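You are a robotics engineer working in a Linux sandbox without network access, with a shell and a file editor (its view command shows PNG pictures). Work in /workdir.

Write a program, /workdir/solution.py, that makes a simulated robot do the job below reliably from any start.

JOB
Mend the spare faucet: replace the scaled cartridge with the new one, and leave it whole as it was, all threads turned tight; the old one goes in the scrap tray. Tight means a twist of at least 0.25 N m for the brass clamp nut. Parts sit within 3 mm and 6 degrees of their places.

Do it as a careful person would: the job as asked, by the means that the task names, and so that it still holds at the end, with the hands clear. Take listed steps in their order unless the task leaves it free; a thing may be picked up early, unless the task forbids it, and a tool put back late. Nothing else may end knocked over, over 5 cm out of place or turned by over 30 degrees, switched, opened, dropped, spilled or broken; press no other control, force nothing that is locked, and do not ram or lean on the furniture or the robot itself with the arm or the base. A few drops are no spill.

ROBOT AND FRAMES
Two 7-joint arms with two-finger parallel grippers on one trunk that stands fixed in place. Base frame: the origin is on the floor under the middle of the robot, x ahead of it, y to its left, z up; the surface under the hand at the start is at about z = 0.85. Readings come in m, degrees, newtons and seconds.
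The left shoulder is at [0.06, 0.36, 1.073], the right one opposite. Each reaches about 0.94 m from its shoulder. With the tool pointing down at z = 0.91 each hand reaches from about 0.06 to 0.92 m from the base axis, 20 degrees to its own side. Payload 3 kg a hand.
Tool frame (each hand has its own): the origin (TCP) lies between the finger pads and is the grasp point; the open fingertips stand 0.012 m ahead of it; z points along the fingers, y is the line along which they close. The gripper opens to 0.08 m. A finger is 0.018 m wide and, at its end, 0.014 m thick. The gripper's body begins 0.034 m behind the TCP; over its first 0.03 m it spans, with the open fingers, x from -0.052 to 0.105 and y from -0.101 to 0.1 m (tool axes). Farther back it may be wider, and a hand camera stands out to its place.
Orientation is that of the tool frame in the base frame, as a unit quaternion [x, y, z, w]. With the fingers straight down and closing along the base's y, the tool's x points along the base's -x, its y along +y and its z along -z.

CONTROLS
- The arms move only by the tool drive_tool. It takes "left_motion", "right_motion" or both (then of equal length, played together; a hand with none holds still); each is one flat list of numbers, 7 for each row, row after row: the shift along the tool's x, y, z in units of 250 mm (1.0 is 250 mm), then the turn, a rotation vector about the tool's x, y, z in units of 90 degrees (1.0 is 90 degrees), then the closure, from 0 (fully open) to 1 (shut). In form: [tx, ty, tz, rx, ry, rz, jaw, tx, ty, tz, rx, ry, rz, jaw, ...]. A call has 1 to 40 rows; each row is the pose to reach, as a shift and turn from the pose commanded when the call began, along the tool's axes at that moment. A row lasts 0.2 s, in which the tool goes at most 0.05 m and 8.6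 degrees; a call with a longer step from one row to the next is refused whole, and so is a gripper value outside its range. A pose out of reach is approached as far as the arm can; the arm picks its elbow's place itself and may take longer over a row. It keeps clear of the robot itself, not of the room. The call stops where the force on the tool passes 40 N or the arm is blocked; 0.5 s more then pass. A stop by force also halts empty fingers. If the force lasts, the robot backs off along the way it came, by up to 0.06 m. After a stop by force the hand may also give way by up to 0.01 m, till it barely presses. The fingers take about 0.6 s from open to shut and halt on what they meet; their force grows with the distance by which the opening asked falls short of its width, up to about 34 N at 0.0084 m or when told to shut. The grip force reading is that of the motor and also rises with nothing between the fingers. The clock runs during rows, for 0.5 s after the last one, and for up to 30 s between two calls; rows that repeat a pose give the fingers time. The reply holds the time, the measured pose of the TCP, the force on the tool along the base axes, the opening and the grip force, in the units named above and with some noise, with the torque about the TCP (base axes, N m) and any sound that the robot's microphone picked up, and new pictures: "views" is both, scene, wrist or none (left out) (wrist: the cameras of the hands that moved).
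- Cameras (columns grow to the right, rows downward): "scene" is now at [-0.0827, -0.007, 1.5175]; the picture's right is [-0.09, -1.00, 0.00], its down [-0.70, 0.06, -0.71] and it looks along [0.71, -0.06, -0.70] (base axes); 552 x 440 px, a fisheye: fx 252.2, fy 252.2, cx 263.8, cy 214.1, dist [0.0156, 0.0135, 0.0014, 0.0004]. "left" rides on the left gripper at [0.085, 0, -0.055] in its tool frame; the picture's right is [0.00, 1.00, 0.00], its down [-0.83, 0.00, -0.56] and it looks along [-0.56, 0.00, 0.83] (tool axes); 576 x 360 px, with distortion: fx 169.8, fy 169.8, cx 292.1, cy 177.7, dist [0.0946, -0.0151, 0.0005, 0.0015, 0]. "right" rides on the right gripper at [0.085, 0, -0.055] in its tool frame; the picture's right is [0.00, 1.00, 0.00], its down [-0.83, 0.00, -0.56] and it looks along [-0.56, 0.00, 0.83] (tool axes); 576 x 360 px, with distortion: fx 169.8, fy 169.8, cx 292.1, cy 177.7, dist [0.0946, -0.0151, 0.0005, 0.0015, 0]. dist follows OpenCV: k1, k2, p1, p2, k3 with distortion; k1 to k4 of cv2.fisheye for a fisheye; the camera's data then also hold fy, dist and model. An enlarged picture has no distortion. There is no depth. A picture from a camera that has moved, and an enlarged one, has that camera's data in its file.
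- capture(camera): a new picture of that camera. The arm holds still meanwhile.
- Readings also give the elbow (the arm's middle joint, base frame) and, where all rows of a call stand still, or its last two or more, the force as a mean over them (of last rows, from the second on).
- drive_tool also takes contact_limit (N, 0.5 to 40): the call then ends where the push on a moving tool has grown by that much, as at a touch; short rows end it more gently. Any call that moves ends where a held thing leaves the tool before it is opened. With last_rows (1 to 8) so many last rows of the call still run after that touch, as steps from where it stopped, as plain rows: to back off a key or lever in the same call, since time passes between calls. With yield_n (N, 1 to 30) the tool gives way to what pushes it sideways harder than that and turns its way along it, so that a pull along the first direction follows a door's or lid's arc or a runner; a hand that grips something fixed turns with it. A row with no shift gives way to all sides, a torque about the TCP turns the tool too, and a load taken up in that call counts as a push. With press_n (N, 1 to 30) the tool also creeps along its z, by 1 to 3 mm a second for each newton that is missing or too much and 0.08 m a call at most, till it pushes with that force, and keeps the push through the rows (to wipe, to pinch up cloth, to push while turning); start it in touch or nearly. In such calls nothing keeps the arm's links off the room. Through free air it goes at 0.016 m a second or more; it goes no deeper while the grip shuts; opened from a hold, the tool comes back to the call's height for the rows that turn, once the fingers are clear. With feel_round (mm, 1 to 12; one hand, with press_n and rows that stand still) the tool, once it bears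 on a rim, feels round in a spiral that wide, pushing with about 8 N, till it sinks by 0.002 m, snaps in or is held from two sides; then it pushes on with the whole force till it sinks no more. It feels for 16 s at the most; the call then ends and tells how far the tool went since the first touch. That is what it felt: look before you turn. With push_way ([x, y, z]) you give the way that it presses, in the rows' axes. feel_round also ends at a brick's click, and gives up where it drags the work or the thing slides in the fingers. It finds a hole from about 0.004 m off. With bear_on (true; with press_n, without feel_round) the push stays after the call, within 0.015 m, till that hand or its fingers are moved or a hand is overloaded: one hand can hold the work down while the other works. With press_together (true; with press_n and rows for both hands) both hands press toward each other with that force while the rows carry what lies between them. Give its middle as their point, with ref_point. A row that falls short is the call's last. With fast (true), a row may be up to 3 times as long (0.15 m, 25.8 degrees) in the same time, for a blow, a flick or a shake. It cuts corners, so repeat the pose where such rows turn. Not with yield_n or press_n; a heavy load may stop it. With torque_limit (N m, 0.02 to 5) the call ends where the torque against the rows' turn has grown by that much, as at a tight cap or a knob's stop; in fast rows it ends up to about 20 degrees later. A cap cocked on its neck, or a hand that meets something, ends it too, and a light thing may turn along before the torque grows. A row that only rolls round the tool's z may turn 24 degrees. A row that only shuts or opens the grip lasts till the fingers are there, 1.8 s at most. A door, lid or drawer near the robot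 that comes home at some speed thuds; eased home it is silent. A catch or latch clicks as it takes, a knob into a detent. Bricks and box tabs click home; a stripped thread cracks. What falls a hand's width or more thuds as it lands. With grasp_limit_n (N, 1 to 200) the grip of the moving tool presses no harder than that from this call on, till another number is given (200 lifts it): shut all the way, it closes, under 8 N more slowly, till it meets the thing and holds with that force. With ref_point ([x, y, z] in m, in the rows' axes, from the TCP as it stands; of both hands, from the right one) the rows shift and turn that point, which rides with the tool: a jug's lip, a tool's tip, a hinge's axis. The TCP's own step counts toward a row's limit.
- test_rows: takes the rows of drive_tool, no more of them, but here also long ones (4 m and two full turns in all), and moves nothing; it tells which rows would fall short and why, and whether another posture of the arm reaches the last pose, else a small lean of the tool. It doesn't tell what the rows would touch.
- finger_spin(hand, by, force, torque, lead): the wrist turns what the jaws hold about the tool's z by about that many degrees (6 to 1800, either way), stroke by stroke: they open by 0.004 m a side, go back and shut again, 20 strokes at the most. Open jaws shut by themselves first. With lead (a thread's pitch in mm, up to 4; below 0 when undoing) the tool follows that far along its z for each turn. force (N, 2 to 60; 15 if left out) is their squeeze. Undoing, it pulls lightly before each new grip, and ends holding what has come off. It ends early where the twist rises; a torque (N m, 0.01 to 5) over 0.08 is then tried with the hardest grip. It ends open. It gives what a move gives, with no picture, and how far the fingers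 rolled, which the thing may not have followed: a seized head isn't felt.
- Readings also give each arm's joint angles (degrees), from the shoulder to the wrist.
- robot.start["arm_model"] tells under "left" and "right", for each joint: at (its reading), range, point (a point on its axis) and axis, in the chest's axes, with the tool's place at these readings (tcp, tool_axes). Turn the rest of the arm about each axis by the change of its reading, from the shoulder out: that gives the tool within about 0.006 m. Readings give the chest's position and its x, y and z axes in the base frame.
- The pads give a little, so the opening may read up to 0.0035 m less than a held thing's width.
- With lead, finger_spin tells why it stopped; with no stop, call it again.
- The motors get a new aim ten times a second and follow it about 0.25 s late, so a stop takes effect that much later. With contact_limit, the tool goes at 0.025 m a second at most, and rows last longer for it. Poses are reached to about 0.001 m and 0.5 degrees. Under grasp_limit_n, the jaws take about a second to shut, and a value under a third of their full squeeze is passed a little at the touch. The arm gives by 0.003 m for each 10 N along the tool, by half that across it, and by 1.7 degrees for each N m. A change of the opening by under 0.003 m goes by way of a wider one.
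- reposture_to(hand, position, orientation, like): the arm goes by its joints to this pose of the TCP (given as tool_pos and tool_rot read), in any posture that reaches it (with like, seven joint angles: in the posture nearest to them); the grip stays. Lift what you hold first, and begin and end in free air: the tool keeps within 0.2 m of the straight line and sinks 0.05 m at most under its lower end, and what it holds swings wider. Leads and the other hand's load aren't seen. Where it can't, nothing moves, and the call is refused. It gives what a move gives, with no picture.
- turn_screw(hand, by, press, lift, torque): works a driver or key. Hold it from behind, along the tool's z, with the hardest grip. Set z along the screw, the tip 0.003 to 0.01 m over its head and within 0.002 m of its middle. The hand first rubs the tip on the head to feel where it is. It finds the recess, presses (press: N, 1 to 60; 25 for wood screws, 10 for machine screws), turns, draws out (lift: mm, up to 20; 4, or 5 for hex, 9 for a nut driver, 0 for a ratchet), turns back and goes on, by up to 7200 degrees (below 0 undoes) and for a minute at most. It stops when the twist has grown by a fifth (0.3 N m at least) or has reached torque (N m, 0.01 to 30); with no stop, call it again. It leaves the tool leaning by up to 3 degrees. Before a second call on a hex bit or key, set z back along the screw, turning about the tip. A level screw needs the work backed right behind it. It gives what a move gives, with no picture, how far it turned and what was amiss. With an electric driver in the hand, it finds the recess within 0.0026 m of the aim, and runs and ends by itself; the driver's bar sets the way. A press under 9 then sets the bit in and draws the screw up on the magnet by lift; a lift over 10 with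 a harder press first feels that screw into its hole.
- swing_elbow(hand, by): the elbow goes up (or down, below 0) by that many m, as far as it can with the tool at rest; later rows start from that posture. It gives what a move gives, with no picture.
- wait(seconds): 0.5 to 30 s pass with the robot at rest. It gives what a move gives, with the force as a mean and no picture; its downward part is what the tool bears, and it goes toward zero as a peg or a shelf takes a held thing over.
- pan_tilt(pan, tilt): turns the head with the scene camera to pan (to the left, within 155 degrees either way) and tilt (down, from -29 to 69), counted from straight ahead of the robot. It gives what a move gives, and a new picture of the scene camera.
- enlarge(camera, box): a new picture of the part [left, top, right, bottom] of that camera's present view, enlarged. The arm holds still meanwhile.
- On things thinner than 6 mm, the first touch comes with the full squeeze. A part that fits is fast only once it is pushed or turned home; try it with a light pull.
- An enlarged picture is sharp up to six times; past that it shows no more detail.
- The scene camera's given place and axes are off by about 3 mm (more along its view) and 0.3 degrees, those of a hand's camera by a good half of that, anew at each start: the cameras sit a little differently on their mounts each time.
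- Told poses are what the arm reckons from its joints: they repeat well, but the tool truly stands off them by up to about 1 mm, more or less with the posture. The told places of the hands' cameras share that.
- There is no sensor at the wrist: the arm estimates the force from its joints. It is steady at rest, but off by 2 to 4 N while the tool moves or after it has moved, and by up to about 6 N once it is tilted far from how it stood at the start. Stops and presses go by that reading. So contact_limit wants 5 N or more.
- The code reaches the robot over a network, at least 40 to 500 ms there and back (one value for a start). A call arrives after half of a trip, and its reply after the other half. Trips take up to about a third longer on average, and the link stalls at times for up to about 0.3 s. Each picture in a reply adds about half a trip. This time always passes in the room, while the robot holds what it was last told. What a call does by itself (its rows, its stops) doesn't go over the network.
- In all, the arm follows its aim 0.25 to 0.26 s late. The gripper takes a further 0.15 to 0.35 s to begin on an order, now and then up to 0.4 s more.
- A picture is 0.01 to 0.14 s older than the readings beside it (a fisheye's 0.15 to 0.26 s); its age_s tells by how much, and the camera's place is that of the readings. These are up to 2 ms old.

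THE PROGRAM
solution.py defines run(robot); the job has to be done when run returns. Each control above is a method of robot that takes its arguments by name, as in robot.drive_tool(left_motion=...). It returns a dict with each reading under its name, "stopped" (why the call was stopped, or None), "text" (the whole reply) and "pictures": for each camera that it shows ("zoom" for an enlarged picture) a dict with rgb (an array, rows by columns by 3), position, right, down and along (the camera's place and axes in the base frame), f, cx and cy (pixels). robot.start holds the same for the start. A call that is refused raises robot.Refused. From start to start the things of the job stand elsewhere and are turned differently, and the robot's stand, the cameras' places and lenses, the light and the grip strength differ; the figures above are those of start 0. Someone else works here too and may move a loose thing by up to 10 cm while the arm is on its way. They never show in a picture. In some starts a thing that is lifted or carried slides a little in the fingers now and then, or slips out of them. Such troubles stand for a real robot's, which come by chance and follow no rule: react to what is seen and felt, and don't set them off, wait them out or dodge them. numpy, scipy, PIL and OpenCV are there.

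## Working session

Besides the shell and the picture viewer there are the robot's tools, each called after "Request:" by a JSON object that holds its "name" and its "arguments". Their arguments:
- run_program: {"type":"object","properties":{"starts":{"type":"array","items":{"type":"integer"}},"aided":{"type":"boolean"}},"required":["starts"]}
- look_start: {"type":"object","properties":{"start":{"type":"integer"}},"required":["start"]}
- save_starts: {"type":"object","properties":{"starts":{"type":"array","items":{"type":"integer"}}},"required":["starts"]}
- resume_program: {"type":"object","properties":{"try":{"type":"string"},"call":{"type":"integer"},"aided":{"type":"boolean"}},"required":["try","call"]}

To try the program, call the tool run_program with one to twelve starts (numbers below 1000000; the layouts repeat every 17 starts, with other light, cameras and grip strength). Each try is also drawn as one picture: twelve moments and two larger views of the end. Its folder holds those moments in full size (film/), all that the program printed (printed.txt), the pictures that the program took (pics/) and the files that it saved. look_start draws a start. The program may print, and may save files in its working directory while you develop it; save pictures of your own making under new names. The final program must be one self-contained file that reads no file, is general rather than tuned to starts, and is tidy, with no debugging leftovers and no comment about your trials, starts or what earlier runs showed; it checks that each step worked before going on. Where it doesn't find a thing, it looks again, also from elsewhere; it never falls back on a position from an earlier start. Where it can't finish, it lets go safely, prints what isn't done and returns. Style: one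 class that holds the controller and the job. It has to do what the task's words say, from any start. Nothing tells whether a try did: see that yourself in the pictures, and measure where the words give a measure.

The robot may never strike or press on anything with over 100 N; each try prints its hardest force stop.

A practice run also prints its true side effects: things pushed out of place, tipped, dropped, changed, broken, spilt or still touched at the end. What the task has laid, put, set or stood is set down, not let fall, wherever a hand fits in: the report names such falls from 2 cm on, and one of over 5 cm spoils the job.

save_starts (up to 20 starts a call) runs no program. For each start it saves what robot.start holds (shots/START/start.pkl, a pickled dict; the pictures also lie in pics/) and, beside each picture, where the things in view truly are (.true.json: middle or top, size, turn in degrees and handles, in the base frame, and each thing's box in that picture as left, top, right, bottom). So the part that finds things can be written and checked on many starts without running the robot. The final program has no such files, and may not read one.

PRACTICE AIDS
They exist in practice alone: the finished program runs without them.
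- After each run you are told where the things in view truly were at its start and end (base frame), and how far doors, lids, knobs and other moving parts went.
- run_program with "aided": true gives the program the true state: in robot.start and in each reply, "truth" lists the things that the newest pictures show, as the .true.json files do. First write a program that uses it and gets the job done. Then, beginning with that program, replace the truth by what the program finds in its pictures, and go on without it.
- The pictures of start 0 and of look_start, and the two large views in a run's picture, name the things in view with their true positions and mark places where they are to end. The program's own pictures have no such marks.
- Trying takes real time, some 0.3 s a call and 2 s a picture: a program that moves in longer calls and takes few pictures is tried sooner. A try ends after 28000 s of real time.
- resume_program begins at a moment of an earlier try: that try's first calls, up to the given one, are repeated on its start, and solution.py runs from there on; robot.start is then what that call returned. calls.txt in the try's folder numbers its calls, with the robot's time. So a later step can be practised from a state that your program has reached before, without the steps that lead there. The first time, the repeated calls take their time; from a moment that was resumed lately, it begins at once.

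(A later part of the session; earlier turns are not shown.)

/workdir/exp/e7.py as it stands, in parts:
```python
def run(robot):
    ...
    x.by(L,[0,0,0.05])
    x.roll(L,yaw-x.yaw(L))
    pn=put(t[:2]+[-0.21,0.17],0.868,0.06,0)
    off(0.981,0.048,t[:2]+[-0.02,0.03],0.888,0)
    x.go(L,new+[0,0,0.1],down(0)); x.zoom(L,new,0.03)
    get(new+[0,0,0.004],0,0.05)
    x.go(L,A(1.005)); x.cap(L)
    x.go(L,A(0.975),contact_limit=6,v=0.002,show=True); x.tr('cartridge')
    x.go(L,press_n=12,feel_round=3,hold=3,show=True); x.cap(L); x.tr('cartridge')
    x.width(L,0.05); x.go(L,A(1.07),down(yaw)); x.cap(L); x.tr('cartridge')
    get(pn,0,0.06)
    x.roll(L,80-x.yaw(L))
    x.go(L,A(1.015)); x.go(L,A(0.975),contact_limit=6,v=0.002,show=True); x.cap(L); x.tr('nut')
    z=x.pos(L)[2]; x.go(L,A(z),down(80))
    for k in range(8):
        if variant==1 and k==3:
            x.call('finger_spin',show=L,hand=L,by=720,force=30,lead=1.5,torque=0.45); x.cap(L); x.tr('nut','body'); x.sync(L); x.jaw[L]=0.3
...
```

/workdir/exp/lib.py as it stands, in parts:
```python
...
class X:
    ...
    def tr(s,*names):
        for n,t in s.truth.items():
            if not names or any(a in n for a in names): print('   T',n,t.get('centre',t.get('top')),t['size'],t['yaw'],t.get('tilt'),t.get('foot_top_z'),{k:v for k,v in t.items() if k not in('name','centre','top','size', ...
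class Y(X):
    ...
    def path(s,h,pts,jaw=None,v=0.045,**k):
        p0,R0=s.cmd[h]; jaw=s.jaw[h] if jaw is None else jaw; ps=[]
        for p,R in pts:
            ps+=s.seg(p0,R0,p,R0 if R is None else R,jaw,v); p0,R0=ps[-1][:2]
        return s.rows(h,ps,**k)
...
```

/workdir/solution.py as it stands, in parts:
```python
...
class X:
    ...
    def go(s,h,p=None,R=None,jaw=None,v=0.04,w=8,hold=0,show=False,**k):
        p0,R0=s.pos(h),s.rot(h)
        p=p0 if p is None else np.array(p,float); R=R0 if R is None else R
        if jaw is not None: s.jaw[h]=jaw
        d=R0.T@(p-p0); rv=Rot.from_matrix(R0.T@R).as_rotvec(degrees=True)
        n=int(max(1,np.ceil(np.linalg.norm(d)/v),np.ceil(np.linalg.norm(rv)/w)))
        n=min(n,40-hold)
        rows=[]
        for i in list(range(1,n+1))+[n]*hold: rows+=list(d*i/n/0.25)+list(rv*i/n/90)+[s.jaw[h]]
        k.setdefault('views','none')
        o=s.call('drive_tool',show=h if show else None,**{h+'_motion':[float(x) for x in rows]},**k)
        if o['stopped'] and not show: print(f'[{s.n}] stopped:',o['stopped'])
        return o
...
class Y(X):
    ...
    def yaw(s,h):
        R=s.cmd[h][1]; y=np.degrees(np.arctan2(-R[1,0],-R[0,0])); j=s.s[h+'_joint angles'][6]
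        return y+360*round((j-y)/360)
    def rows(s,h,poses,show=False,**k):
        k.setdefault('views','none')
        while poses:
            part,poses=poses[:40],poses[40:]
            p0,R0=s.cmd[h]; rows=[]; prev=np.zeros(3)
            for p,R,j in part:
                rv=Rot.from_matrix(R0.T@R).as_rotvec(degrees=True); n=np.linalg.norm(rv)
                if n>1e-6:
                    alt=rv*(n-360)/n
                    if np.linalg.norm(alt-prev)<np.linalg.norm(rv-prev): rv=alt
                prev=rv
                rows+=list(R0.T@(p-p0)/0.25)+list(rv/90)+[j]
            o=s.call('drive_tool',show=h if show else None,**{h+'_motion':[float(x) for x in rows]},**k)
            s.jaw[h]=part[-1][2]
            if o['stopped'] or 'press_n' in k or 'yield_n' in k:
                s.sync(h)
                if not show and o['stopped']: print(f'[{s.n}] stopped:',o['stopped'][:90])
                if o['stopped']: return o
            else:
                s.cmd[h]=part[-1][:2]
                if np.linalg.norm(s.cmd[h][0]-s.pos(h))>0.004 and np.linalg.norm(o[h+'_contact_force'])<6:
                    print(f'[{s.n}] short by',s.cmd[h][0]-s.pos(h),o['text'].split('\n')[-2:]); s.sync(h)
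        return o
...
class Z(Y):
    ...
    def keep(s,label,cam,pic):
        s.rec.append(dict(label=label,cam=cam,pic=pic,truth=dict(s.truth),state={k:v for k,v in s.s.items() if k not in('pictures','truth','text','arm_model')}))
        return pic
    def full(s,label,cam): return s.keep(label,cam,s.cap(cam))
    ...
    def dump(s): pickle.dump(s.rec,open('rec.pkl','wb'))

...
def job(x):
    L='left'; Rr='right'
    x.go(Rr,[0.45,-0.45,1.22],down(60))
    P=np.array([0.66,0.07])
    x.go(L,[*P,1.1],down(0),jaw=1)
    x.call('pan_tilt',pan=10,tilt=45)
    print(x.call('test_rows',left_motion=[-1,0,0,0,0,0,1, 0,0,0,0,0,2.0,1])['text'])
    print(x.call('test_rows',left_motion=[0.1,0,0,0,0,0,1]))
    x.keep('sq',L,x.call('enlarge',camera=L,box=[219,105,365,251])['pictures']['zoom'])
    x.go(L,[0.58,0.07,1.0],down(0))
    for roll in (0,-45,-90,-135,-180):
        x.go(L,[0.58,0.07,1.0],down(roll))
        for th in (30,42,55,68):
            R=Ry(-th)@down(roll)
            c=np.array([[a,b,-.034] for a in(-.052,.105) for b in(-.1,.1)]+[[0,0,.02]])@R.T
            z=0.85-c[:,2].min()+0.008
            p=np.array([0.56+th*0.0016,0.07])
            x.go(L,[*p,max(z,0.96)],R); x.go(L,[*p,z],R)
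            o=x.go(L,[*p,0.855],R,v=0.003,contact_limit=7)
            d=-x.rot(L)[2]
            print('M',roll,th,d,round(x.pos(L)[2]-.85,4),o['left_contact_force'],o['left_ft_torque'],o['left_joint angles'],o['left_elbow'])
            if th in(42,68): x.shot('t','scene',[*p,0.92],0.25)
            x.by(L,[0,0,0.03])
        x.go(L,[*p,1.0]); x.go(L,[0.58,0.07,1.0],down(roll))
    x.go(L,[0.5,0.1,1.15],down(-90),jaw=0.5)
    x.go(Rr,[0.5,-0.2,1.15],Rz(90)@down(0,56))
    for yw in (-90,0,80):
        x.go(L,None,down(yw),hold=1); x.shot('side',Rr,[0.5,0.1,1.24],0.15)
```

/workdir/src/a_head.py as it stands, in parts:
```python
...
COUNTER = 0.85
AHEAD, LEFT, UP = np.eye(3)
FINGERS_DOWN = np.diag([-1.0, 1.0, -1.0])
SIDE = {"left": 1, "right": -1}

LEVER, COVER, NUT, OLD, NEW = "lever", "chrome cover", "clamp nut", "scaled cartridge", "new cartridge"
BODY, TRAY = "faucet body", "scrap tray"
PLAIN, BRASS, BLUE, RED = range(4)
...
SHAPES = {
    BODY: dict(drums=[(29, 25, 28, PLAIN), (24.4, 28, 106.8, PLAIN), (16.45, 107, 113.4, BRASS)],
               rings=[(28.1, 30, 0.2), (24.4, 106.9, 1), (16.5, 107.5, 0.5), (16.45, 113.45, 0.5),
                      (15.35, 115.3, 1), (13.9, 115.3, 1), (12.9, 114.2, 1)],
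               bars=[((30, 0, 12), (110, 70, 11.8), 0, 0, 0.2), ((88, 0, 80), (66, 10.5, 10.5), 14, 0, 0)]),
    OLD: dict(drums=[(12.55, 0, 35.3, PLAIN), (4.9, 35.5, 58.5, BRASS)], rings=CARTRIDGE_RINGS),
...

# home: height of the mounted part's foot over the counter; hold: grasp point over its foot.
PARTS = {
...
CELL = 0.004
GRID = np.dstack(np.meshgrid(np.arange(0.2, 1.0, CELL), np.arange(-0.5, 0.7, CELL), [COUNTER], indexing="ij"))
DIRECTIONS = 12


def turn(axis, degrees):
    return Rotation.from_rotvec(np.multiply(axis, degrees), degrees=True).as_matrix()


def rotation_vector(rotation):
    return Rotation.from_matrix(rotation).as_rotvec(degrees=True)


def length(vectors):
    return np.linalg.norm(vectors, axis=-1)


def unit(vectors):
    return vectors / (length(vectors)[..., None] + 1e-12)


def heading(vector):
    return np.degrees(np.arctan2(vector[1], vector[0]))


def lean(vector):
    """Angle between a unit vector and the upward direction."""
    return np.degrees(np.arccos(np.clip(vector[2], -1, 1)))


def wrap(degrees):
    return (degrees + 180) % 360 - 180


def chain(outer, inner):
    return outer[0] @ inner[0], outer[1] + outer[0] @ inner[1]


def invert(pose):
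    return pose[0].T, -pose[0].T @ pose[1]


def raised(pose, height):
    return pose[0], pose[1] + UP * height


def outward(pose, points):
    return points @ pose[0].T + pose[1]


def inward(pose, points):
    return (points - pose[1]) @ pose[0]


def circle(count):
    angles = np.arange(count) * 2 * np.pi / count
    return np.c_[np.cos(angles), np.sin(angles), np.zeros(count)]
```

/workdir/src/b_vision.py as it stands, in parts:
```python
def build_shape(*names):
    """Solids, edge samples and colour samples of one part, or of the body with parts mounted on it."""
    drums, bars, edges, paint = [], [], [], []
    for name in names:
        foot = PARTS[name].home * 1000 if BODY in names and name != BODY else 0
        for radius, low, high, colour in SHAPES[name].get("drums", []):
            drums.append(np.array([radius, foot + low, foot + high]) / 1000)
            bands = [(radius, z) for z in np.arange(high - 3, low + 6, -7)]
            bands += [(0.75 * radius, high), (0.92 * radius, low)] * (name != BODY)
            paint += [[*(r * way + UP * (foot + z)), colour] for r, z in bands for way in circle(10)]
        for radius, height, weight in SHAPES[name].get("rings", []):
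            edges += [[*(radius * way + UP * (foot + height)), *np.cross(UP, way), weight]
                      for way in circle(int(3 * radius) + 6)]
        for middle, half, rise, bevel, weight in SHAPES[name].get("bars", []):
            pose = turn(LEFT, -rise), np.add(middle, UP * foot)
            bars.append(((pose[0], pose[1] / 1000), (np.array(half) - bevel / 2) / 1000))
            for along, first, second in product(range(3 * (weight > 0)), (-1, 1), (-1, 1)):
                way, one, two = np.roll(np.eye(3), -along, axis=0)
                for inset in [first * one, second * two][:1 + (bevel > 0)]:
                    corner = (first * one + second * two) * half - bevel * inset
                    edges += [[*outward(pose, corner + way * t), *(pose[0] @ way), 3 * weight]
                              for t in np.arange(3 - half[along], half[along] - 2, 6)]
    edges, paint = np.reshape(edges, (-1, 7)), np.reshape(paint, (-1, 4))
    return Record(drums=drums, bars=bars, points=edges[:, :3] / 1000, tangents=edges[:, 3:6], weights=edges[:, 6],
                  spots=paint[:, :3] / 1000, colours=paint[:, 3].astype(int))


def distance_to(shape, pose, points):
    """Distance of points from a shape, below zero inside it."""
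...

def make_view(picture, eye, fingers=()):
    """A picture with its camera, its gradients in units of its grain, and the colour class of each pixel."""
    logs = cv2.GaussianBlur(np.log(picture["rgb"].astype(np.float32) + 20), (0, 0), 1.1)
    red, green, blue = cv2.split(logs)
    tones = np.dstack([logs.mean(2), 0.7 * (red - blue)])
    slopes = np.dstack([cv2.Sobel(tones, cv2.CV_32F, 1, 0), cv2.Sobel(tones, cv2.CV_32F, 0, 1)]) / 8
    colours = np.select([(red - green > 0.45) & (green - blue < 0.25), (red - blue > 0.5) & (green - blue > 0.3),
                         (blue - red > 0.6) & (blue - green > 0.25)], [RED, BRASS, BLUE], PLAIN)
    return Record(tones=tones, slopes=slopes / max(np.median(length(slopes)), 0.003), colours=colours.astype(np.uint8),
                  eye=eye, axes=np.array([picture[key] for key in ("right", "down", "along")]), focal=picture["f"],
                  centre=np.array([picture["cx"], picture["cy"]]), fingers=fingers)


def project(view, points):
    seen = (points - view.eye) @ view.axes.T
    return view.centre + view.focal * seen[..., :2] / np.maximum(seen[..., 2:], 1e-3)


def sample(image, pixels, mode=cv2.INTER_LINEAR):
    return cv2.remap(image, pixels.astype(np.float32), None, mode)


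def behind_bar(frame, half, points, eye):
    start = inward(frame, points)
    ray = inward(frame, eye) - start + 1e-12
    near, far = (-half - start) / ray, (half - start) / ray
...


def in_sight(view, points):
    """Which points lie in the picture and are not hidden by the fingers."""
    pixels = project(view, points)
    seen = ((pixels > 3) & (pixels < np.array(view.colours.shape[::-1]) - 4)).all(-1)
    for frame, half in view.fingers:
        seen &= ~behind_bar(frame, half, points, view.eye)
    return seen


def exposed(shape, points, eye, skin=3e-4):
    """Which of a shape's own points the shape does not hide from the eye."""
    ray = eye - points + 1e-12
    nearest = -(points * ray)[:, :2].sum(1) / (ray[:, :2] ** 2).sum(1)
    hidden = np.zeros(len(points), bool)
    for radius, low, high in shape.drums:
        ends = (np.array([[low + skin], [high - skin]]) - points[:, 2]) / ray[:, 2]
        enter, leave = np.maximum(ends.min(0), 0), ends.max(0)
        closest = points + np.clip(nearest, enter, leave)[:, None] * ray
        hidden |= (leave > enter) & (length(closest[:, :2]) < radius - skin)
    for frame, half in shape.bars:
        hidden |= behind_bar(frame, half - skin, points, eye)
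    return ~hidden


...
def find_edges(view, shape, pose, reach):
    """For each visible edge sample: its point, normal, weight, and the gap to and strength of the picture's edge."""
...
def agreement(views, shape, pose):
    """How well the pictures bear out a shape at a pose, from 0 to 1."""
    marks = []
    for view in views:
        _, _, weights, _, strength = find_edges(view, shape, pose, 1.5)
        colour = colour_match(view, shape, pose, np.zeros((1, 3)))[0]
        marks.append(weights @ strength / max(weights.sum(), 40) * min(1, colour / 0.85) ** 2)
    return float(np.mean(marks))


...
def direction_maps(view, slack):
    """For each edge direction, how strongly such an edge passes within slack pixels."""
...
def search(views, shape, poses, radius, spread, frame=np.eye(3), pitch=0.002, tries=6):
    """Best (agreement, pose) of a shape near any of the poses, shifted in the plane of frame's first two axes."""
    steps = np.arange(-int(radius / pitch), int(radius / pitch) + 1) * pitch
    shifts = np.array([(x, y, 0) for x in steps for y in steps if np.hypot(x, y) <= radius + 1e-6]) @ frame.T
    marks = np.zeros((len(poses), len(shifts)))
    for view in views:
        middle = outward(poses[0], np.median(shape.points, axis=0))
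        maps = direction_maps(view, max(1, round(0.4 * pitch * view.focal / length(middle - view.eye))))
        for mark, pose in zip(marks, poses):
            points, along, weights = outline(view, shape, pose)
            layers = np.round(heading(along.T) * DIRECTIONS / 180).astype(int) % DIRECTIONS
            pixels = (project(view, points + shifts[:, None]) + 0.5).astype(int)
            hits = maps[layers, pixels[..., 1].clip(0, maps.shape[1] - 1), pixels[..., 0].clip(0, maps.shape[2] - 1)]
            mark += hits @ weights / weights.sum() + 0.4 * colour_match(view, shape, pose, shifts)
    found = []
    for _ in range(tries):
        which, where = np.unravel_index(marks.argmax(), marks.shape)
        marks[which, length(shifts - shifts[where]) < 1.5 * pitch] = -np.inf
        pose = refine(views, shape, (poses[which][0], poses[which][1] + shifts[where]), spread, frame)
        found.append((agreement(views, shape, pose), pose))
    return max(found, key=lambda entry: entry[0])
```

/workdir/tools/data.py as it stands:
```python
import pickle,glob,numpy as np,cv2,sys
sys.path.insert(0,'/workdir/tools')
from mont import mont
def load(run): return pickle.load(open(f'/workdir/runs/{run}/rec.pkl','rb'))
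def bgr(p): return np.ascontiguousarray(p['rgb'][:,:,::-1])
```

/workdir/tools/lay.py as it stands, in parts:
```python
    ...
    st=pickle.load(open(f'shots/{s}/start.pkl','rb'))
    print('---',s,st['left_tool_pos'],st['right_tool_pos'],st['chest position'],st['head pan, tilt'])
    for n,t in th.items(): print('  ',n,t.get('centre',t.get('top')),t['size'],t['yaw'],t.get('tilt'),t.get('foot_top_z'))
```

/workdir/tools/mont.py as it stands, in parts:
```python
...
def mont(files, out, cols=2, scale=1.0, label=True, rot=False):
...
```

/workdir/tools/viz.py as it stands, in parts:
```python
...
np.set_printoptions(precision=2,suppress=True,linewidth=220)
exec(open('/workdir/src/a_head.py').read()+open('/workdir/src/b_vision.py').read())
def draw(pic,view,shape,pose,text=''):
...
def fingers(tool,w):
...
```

View /workdir/v/a.png

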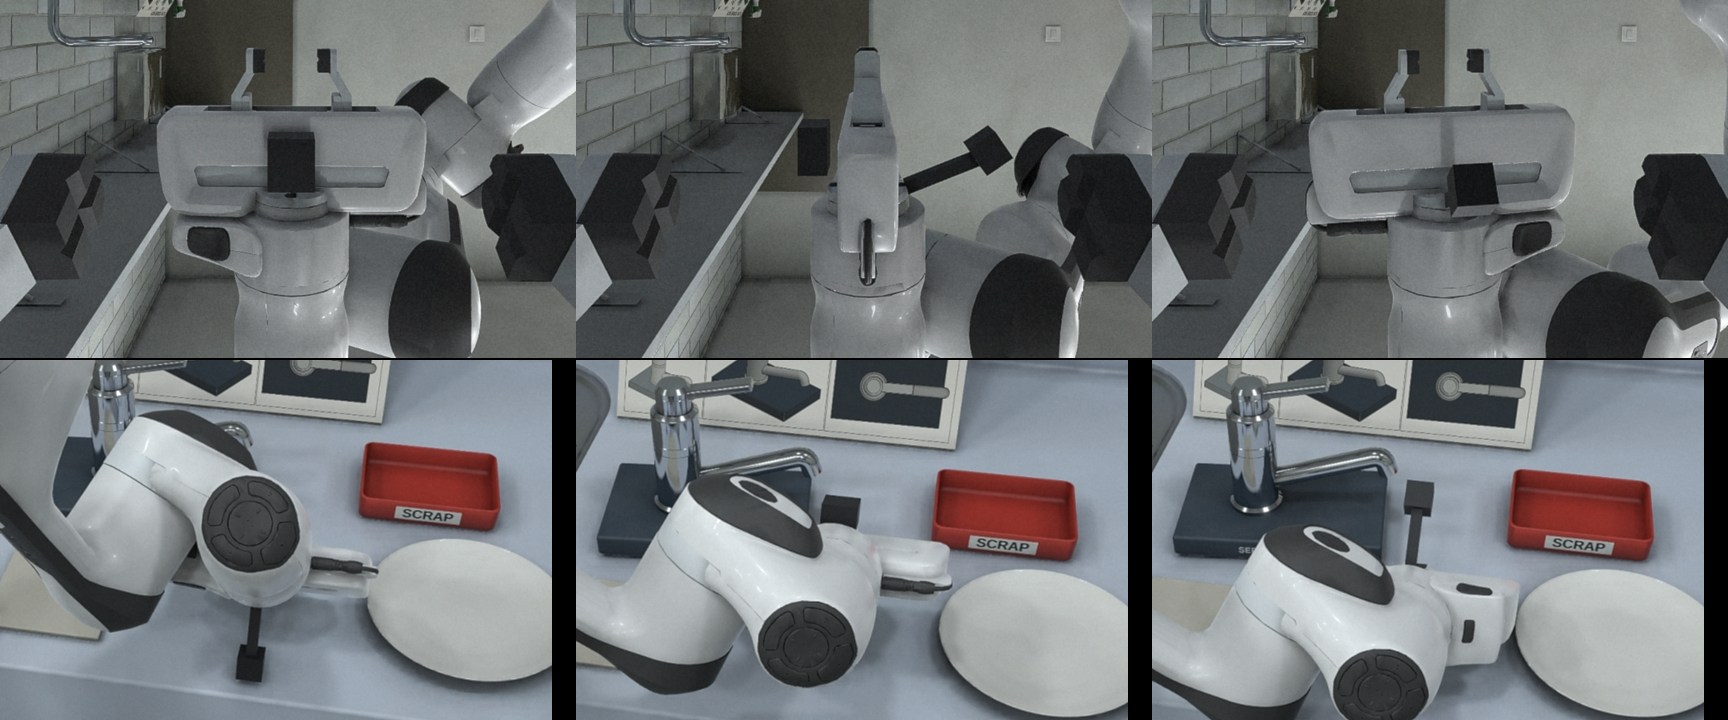

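```bash
cd /workdir
python3 - <<'E'
s=open('src/b_vision.py').read()
a=s.index('def make_view'); b=s.index('def project')
s=s[:a]+'''def log_colours(picture):
    return cv2.GaussianBlur(np.log(picture["rgb"].astype(np.float32) + 20), (0, 0), 1.1)


def colour_cast(picture):
    logs = log_colours(picture)[picture["rgb"].min(2) > 50]
    return np.median(logs - logs.mean(1, keepdims=True), axis=0)


def make_view(picture, eye, cast, fingers=()):
    """A picture with its camera, its gradients in units of its grain, and the colour class of each pixel."""
    red, green, blue = cv2.split(log_colours(picture) - cast)
    tones = np.dstack([(red + green + blue) / 3, 0.7 * (red - blue)])
    slopes = np.dstack([cv2.Sobel(tones, cv2.CV_32F, 1, 0), cv2.Sobel(tones, cv2.CV_32F, 0, 1)]) / 8
    colours = np.select([(red - green > 0.4) & (green - blue < 0.3), (red - blue > 0.33) & (green - blue > 0.2),
                         (blue - red > 0.45) & (blue - green > 0.2)], [RED, BRASS, BLUE], PLAIN)
    return Record(tones=tones, slopes=slopes / max(np.median(length(slopes)), 0.003), colours=colours.astype(np.uint8),
                  eye=eye, axes=np.array([picture[key] for key in ("right", "down", "along")]), focal=picture["f"],
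                  centre=np.array([picture["cx"], picture["cy"]]), fingers=fingers)


'''+s[b:]
s=s.replace("for r, z in bands for way in circle(10)]","for r, z in bands for way in circle(int(r))]")
s=s.replace("min(1, colour / 0.85) ** 2","min(1, colour / 0.7) ** 2")
s+='''

def seen_from_above(view, image, height=0.0):
    """An image of the view laid out on the grid at a height over the counter, and which cells it shows."""
    points = GRID + UP * height
    return sample(image.astype(np.float32), project(view, points)), in_sight(view, points)


def on_grid(layer, points):
    cells = np.round((points[..., :2] - GRID[0, 0, :2]) / CELL).astype(int)
    return layer[cells[..., 0].clip(0, layer.shape[0] - 1), cells[..., 1].clip(0, layer.shape[1] - 1)]


def room_within(mask):
    """Distance of each cell of a mask from its border."""
    return cv2.distanceTransform(np.pad(mask, 1).astype(np.uint8), cv2.DIST_L2, 5)[1:-1, 1:-1] * CELL


def peaks(layer, least, apart, count):
    """Grid points of the highest separate maxima of a layer."""
    layer, found = layer.copy(), []
    while len(found) < count and layer.max() > least:
        found.append(GRID[np.unravel_index(layer.argmax(), layer.shape)])
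        layer[length(GRID - found[-1]) < apart] = -np.inf
    return found


def dark_slabs(view):
    """Middles and headings of dark rectangles of the size of the faucet's stand, likeliest first."""
    light, shown = seen_from_above(view, view.tones[..., 0], 0.02)
    darkness = np.where(shown, np.clip(np.percentile(light[shown], 75) - light - 0.2, 0, 0.6), 0.6)
    half = np.array(SHAPES[BODY]["bars"][0][1][:2]) / 1000 + 0.004
    offsets = GRID[:85, :85] - GRID[42, 42]
    headings, marks = np.arange(0, 180, 5), []
    for yaw in headings:
        outside = (abs(offsets @ turn(UP, yaw))[..., :2] - half).max(-1)
        inner, outer = (outside < 0) & (outside > -0.04), (outside > 0) & (outside < 0.02)
        marks.append(cv2.filter2D(darkness, -1, inner / inner.sum() - outer / outer.sum()))
    return [(spot, headings[on_grid(np.argmax(marks, 0), spot)]) for spot in peaks(np.max(marks, 0), 0.15, 0.1, 2)]


def red_tray(view, height):
    """Pose of the largest red patch, if it has the tray's size."""
    red, shown = seen_from_above(view, view.colours == RED, height)
    patches, _ = cv2.findContours(((red > 0.5) & shown).astype(np.uint8).T.copy(), cv2.RETR_EXTERNAL,
                                  cv2.CHAIN_APPROX_NONE)
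    if not patches:
        return None
    middle, sides, angle = cv2.minAreaRect(max(patches, key=cv2.contourArea))
    if not (0.095 < min(sides) * CELL < 0.165 and 0.135 < max(sides) * CELL < 0.185):
        return None
    return turn(UP, angle + 90 * (sides[1] > sides[0])), GRID[0, 0] + np.r_[middle, 0] * CELL


def bare_counter(view, mostly_counter):
    """Cells that show the counter's own smooth surface, and all cells that the view shows."""
    tones, shown = seen_from_above(view, view.tones)
    tones[~shown] = np.median(tones[shown], axis=0)
    steps = length(np.dstack([cv2.Sobel(tones, cv2.CV_32F, 1, 0), cv2.Sobel(tones, cv2.CV_32F, 0, 1)])) / 8
    smooth = shown & (steps < 0.035)
    seeds = tones[smooth & mostly_counter]
    light, tint = np.median(seeds[seeds[:, 0] > np.percentile(seeds[:, 0], 75) - 0.3], axis=0)
    alike = smooth & (abs(tones[..., 0] - light) < 0.4) & (abs(cv2.blur(tones[..., 1], (3, 3)) - tint) < 0.045)
    _, labels = cv2.connectedComponents((room_within(alike) > 1.5 * CELL).astype(np.uint8), connectivity=4)
    counts = np.bincount(labels[mostly_counter], minlength=labels.max() + 1)
    return cv2.dilate(((counts[labels] > 100) & (labels > 0)).astype(np.uint8), np.ones((5, 5))) > 0, shown

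'''
open('src/b_vision.py','w').write(s)
E
cat > /tmp/t4.py <<'E'
import sys; sys.path[:0]=['/workdir/tools']
from viz import *
ims=[]
for s in (0,1,7,9,10,11,12,21):
    r=load(f'013_start{s}'); st=pickle.load(open(f'shots/{s}/start.pkl','rb')); T=r[5]['truth']
    vs=make_view(r[3]['pic'],r[3]['pic']['position'],colour_cast(st['pictures']['scene']))
    e=r[4]; R=Rotation.from_quat(e['state']['left_tool_rot']).as_matrix(); t=R,e['pic']['position']-R@[.085,0,-.055]
    vh=make_view(e['pic'],e['pic']['position'],colour_cast(st['pictures']['left']),fingers(t,.08))
    yaw=T['faucet lever']['yaw']; c=np.r_[T['chrome cover']['centre'][:2],.85]+turn(UP,yaw)@[.03,0,0]
    t0=time.time(); d=dark_slabs(vs); tr=red_tray(vs,0.017)
    print(s,[((p-c)[:2]*1e3,float((y-yaw+90)%180-90)) for p,y in d],(tr[1]-T['scrap tray']['centre'])[:2]*1e3,heading(tr[0][:,0]),round(time.time()-t0,2),[(p-T['cartridge']['centre'])[:2]*1e3 for p in peaks(sum(cv2.GaussianBlur(seen_from_above(v,v.colours==BLUE,.018)[0],(0,0),3) for v in(vs,vh)),.1,.05,5)])
    near=(length(GRID-c)<0.3)&(GRID[...,0]>c[0]-.22)&(GRID[...,0]<c[0]+.08)
    for v,k in((vs,3),(vh,4)):
        b,_=bare_counter(v,near); im=seen_from_above(v,r[k]['pic']['rgb'])[0].astype(np.uint8)[...,::-1].copy(); im[b,1]=np.minimum(im[b,1].astype(int)+50,255); ims.append(im[::-1,::-1])
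mont(ims,'v/a.png',4,1.4)
E
python3 /tmp/t4.py
```

```text
Traceback (most recent call last):
  File "/tmp/t4.py", line 11, in <module>
    print(s,[((p-c)[:2]*1e3,float((y-yaw+90)%180-90)) for p,y in d],(tr[1]-T['scrap tray']['centre'])[:2]*1e3,heading(tr[0][:,0]),round(time.time()-t0,2),[(p-T['cartridge']['centre'])[:2]*1e3 for p in peaks(sum(cv2.GaussianBlur(seen_from_above(v,v.colours==BLUE,.018)[0],(0,0),3) for v in(vs,vh)),.1,.05,5)])
                                                                           ~^^^^^^^^^^^^^^
KeyError: 'scrap tray'
```

View /workdir/v/a.png

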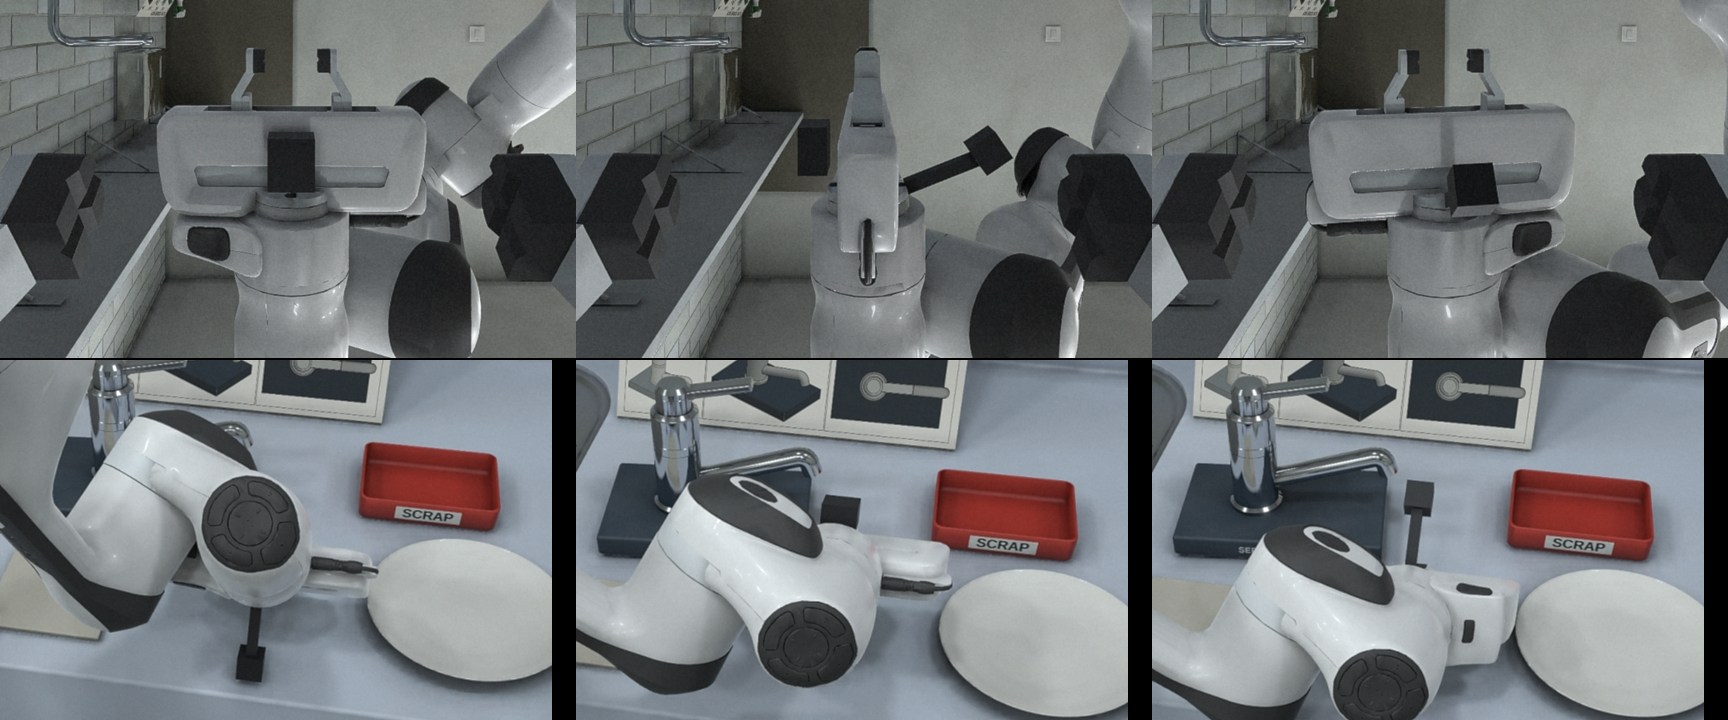

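```bash
cd /workdir && sed -i "s/T\['scrap tray'\]\['centre'\]/T['spare scrap']['top']/" /tmp/t4.py && rm v/a.png && python3 /tmp/t4.py
```

```text
0 [(array([-4.43, -0.04]), 3.0), (array([ 291.57, -168.04]), 3.0)] [ 22. -10.] 89.99999999999999 0.12 [array([12.,  0.])]
1 [(array([ 249.73, -352.47]), 72.0), (array([-26.27,  -4.47]), -3.0)] [-6.  0.] 89.99999999999999 0.12 [array([-4.,  1.])]
7 [(array([-13.23,   2.69]), 2.0), (array([  42.77, -309.31]), 17.0)] [4. 0.] 89.99999999999999 0.13 [array([3., 0.])]
9 [(array([-9.32,  1.19]), 0.0), (array([ 274.68, -290.81]), -70.0)] [ 4. -6.] 89.99999999999999 0.13 [array([ 2., -1.])]
10 [(array([-14.62,  -4.27]), -2.0), (array([  33.38, -276.27]), -27.0)] [ 4. -6.] 89.99999999999999 0.14 [array([-3.,  0.])]
11 [(array([-6.14,  0.84]), -1.0), (array([  17.86, -315.16]), 84.0)] [12.  0.] 89.99999999999999 0.13 [array([ 0., -1.])]
12 [(array([-15.48,  -5.  ]), 1.0), (array([ 328.52, -229.  ]), -84.0)] [-2. -4.] 89.99999999999999 0.14 [array([-2., -1.])]
21 [(array([ 284.52, -160.  ]), -89.0), (array([-11.48,  -0.  ]), 1.0)] [6. 0.] 89.99999999999999 0.13 [array([4., 2.])]
```

View /workdir/v/a.png

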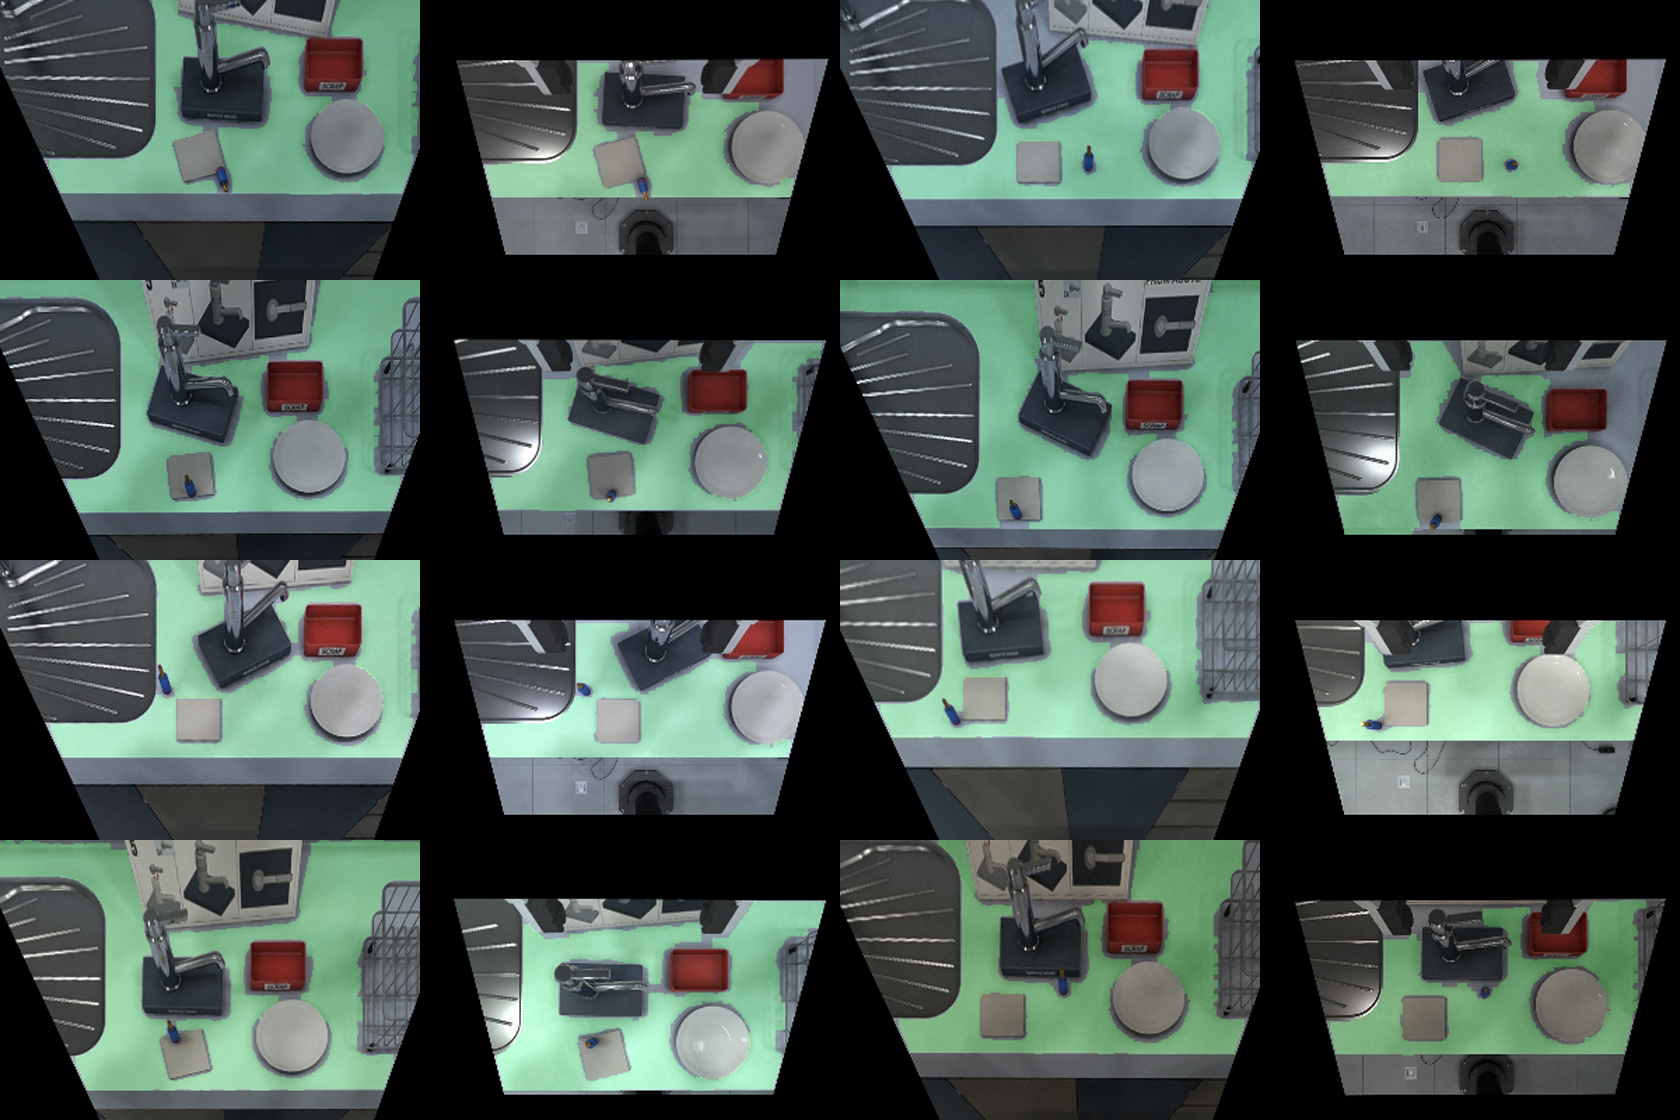

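```bash
cd /workdir && python3 - <<'E'
s=open('src/b_vision.py').read()
# screens: any shape may hide another
s=s.replace('def make_view(picture, eye, cast, fingers=()):','def make_view(picture, eye, cast, screens=()):').replace('fingers=fingers)','screens=list(screens), maps={})')
s=s.replace('''    """Which points lie in the picture and are not hidden by the fingers."""''','''    """Which points lie in the picture and are not hidden by the shapes known to stand in the view."""''')
s=s.replace('''    for frame, half in view.fingers:
        seen &= ~behind_bar(frame, half, points, view.eye)
''','''    for shape, pose in view.screens:
        seen &= exposed(shape, inward(pose, points).reshape(-1, 3), inward(pose, view.eye)).reshape(seen.shape)
''')
s=s.replace('''"""Which of a shape's own points the shape does not hide from the eye."""''','''"""Which points a shape does not hide from the eye, all in the shape's own frame."""''')
s=s.replace('''        maps = direction_maps(view, max(1, round(0.4 * pitch * view.focal / length(middle - view.eye))))
''','''        slack = max(1, round(0.4 * pitch * view.focal / length(middle - view.eye)))
        if slack not in view.maps:
            view.maps[slack] = direction_maps(view, slack)
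        maps = view.maps[slack]
''')
s=s.replace('''        _, _, weights, _, strength = find_edges(view, shape, pose, 1.5)''','''        points, _, weights, _, strength = find_edges(view, shape, pose, 1.5)''').replace('max(weights.sum(), 40)','max(weights.sum(), 0.35 * len(points))')
a=s.index('def dark_slabs'); b=s.index('def red_tray')
s=s[:a]+'''def dark_slabs(view):
    """Middles and headings of dark rectangles of the size of the faucet's stand on the counter, likeliest first."""
    light, shown = seen_from_above(view, np.where(view.colours == RED, 9, view.tones[..., 0]), 0.012)
    darkness = shown * np.clip((np.percentile(light[shown], 75) - light - 0.2) / 0.4, 0, 1)
    bare = bare_counter(view).astype(np.float32)
    half = np.array(SHAPES[BODY]["bars"][0][1][:2]) / 1000
    offsets = GRID[:85, :85] - GRID[42, 42]
    headings, marks = np.arange(0, 180, 5), []
    for yaw in headings:
        outside = (abs(offsets @ turn(UP, yaw))[..., :2] - half).max(-1)
        inner, outer = (outside > -0.04) & (outside < 0.006), (outside > 0.012) & (outside < 0.04)
        marks.append(cv2.filter2D(darkness, -1, inner / inner.sum() - 0.5 * outer / outer.sum())
                     + np.minimum(cv2.filter2D(bare, -1, outer / outer.sum()) - 0.4, 0))
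    return [(spot, headings[on_grid(np.argmax(marks, 0), spot)]) for spot in peaks(np.max(marks, 0), 0.45, 0.15, 2)]


'''+s[b:]
a=s.index('def bare_counter')
s=s[:a]+'''def surface_tones(view):
    """Which cells show a smooth surface, and each cell's lightness and warmth against the counter's."""
    tones, shown = seen_from_above(view, view.tones)
    tones[~shown] = np.median(tones[shown], axis=0)
    steps = length(np.dstack([cv2.Sobel(tones, cv2.CV_32F, 1, 0), cv2.Sobel(tones, cv2.CV_32F, 0, 1)])) / 8
    smooth = shown & (steps < 0.035)
    seeds = tones[smooth & WORK_BAND]
    tones -= np.median(seeds[seeds[:, 0] > np.percentile(seeds[:, 0], 75) - 0.3], axis=0)
    return smooth, tones[..., 0], cv2.blur(tones[..., 1], (3, 3))


def bare_counter(view):
    """Cells that show the counter's own surface."""
    smooth, light, warmth = surface_tones(view)
    alike = smooth & (abs(light) < 0.4) & (abs(warmth) < 0.045)
    _, labels = cv2.connectedComponents((room_within(alike) > 1.5 * CELL).astype(np.uint8), connectivity=4)
    counts = np.bincount(labels[WORK_BAND], minlength=labels.max() + 1)
    return cv2.dilate(((counts[labels] > 100) & (labels > 0)).astype(np.uint8), np.ones((5, 5))) > 0


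def paper_beyond(view, distance):
    """Cells covered by the leaflet: the largest sheet of light, warm paper farther off than the distance."""
    _, light, warmth = surface_tones(view)
    paper = room_within((light > -0.4) & (warmth > 0.08) & (warmth < 0.35) & (GRID[..., 0] > distance)) > 1.5 * CELL
    sheets, _ = cv2.findContours(cv2.dilate(paper.astype(np.uint8), np.ones((5, 5))), cv2.RETR_EXTERNAL,
                                 cv2.CHAIN_APPROX_SIMPLE)
    covered = np.zeros(paper.shape, np.uint8)
    if sheets:
        cv2.fillConvexPoly(covered, cv2.convexHull(max(sheets, key=cv2.contourArea)), 1)
    return covered > 0

'''
open('src/b_vision.py','w').write(s)
s=open('src/a_head.py').read()
s=s.replace('DIRECTIONS = 12\n','''WORK_BAND = (GRID[..., 0] > 0.52) & (GRID[..., 0] < 0.8)
DIRECTIONS = 12
CONVINCING = 0.5

WIDEST = 0.08
THREAD_PITCH = 0.0015
THREAD_LENGTH = 0.0045
TIGHT = 0.25
STANDOFF = 0.07
REST = {"left": (0.45, 0.45, 1.22), "right": (0.47, -0.43, 1.22)}
LOOKOUTS = [(0.55, 0.08, 1.2), (0.6, 0.38, 1.2), (0.45, -0.12, 1.2)]
''')
s+='''

def camera_pose(picture):
    return np.array([picture[key] for key in ("right", "down", "along")]).T, np.array(picture["position"], float)


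def righting(vector):
    """The smallest rotation that brings a unit vector upright."""
    return turn(unit(np.cross(vector, UP) + 1e-9 * AHEAD), lean(vector))


def pointing_down(yaw, tilt=0):
    """Tool orientation whose camera looks toward yaw; a tilt above zero lowers the camera's side."""
    return turn(UP, yaw) @ turn(LEFT, -tilt) @ FINGERS_DOWN


def swing_and_yaw(rotation):
    """A tool orientation as the lean of its fingers (a rotation vector) and its yaw."""
    upright = righting(-rotation[:, 2])
    return rotation_vector(upright.T), heading(-(upright @ rotation)[:, 0])


def withdrawn(tool, distance):
    return tool[0], tool[1] - distance * tool[0][:, 2]


def lattice(*spans):
    """Points that fill a box given by its spans in mm."""
    axes = [np.linspace(low, high, int(np.ceil(abs(high - low) / 15)) + 1) for low, high in spans]
    return np.array(list(product(*axes))) / 1000


FINGER = np.vstack([lattice((-9, 9), (0, 14), (-12, 12)), lattice((-12, 12), (12, 27), (-34, -22))])
HAND = np.vstack([lattice((-14, 14), (-93, 93), (-34, -34)), lattice((-20, 20), (-100, 100), (-60, -45)),
                  lattice((-52, -30), (-17, 17), (-75, -45)), lattice((75, 95), (-17, 17), (-48, -48)),
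                  lattice((60, 105), (-17, 17), (-75, -60)), lattice((-22, 22), (-100, 100), (-100, -100))])

'''
open('src/a_head.py','w').write(s.replace('\n\n\n\n','\n\n\n'))
E
cat > src/c_class.py <<'E'

def resting_poses(name, shape, spot):
    """The ways in which a part can lie on a level surface with its middle over the spot."""
    if name == LEVER:
        lies = [turn(LEFT, angle) for angle in (0, 21, 184)] + [turn(LEFT, 6) @ turn(AHEAD, a) for a in (-90, 90)]
        rotations = [turn(UP, yaw) @ lie for lie in lies for yaw in range(0, 360, 8)]
    else:
        rotations = [np.eye(3), turn(LEFT, 180)] + [turn(UP, yaw) @ turn(LEFT, 90) for yaw in range(0, 360, 10)]
    return [(rotation, spot - rotation @ PARTS[name].middle * [1, 1, 0] - UP * (shape.points @ rotation[2]).min())
            for rotation in rotations]


def upending_tilt(axis):
    """The tilt of the tool at which a held part stands upright, given its axis in the tool's frame."""
    return np.degrees(np.arctan2(-axis[0], -axis[2]))


class FaucetRepair:
    """Controller and job. A step that goes wrong raises RuntimeError and is taken up again from what is seen."""

    def __init__(self, robot):
        self.robot = robot
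        self.readings = dict(robot.start)
        self.lenses = dict(robot.start["pictures"])
        self.casts = {camera: colour_cast(picture) for camera, picture in self.lenses.items()}
        self.mounts = {hand: chain(invert(self.tool(hand)), camera_pose(self.lenses[hand])) for hand in SIDE}
        self.mount_errors = {hand: np.zeros(3) for hand in SIDE}
        chest = np.transpose(robot.start["chest axes"]), np.array(robot.start["chest position"])
        self.shoulders = {hand: outward(chest, np.array(robot.start["arm_model"][hand]["point"][0])) for hand in SIDE}
        self.aims = {hand: self.tool(hand) for hand in SIDE}
        self.openings = {hand: WIDEST for hand in SIDE}
        self.shapes = {name: build_shape(name) for name in SHAPES}
        self.mounted = []
        self.set_mounted([OLD, NUT, COVER, LEVER])
        self.places, self.last_seen, self.held = {}, {}, {}
        self.first_views = {}
        self.room = np.zeros(GRID.shape[:2])
        self.leaflet_gap = np.ones(GRID.shape[:2])

    # Moving

    def call(self, control, **arguments):
        reply = getattr(self.robot, control)(**arguments)
        self.readings.update(reply)
        return reply

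    def tool(self, hand):
        return (Rotation.from_quat(self.readings[f"{hand}_tool_rot"]).as_matrix(),
                np.array(self.readings[f"{hand}_tool_pos"], float))

    def rows(self, hand, poses):
        rows, previous = [], np.zeros(3)
        for pose in poses:
            rotation, shift = chain(invert(self.aims[hand]), pose)
            short_way = rotation_vector(rotation)
            previous = min(short_way, short_way - 360 * unit(short_way), key=lambda way: length(way - previous))
            rows += [*shift / 0.25, *previous / 90, 1 - self.openings[hand] / WIDEST]
        return {f"{hand}_motion": [float(value) for value in rows]}

    def drive(self, hand, poses, **options):
        """Play poses row by row. True if a contact or torque limit ended the move."""
        for first in range(0, len(poses), 40):
            batch = poses[first:first + 40]
            stop = self.call("drive_tool", **self.rows(hand, batch), **options)["stopped"]
            short = length(batch[-1][1] - self.tool(hand)[1]) > 0.01 and "press_n" not in options
            self.aims[hand] = self.tool(hand) if stop or short or "press_n" in options else batch[-1]
            if hand in self.held and ("left the tool" in (stop or "") or self.readings[f"{hand}_width"] < 0.003):
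                name = self.held.pop(hand).name
                self.last_seen[name] = self.tool(hand)[1]
                raise RuntimeError(f"the {name} slipped out of the fingers")
            if stop and ("asked" in stop or "feel_round" in options):
                return True
            if stop or short:
                raise RuntimeError(stop or f"the {hand} hand fell short of its aim")
        return False

    def wrist_yaw(self, hand, pose):
        """A pose's yaw, counted so that it does not wrap within the wrist's range, and its offset from mid-range."""
        middle = heading(pose[1] - self.shoulders[hand]) - 45 * SIDE[hand]
        offset = wrap(swing_and_yaw(pose[0])[1] - middle)
        return middle + offset, offset

    def line(self, hand, start, end, stride=0.04):
        """Poses along a straight move that turns the wrist the way its range allows."""
        swings = [swing_and_yaw(pose[0])[0] for pose in (start, end)]
        yaws = [self.wrist_yaw(hand, pose)[0] for pose in (start, end)]
        turning = abs(yaws[1] - yaws[0]) + length(swings[1] - swings[0])
        count = int(max(length(end[1] - start[1]) / stride, turning / 8.3)) + 1
        steps = np.linspace([*start[1], *swings[0], yaws[0]], [*end[1], *swings[1], yaws[1]], count + 1)[1:]
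        return [(turn(step[3:6], 1) @ pointing_down(step[6]), step[:3]) for step in steps]

    def move(self, hand, pose, stride=0.04, **options):
        return self.drive(hand, self.line(hand, self.aims[hand], pose, stride), **options)

    def settle(self, hand, pose):
        """Move to a pose, then take out the error that the readings still show."""
        self.move(hand, pose, 0.015)
        for _ in range(3):
            if length(self.tool(hand)[1] - pose[1]) < 0.0003:
                break
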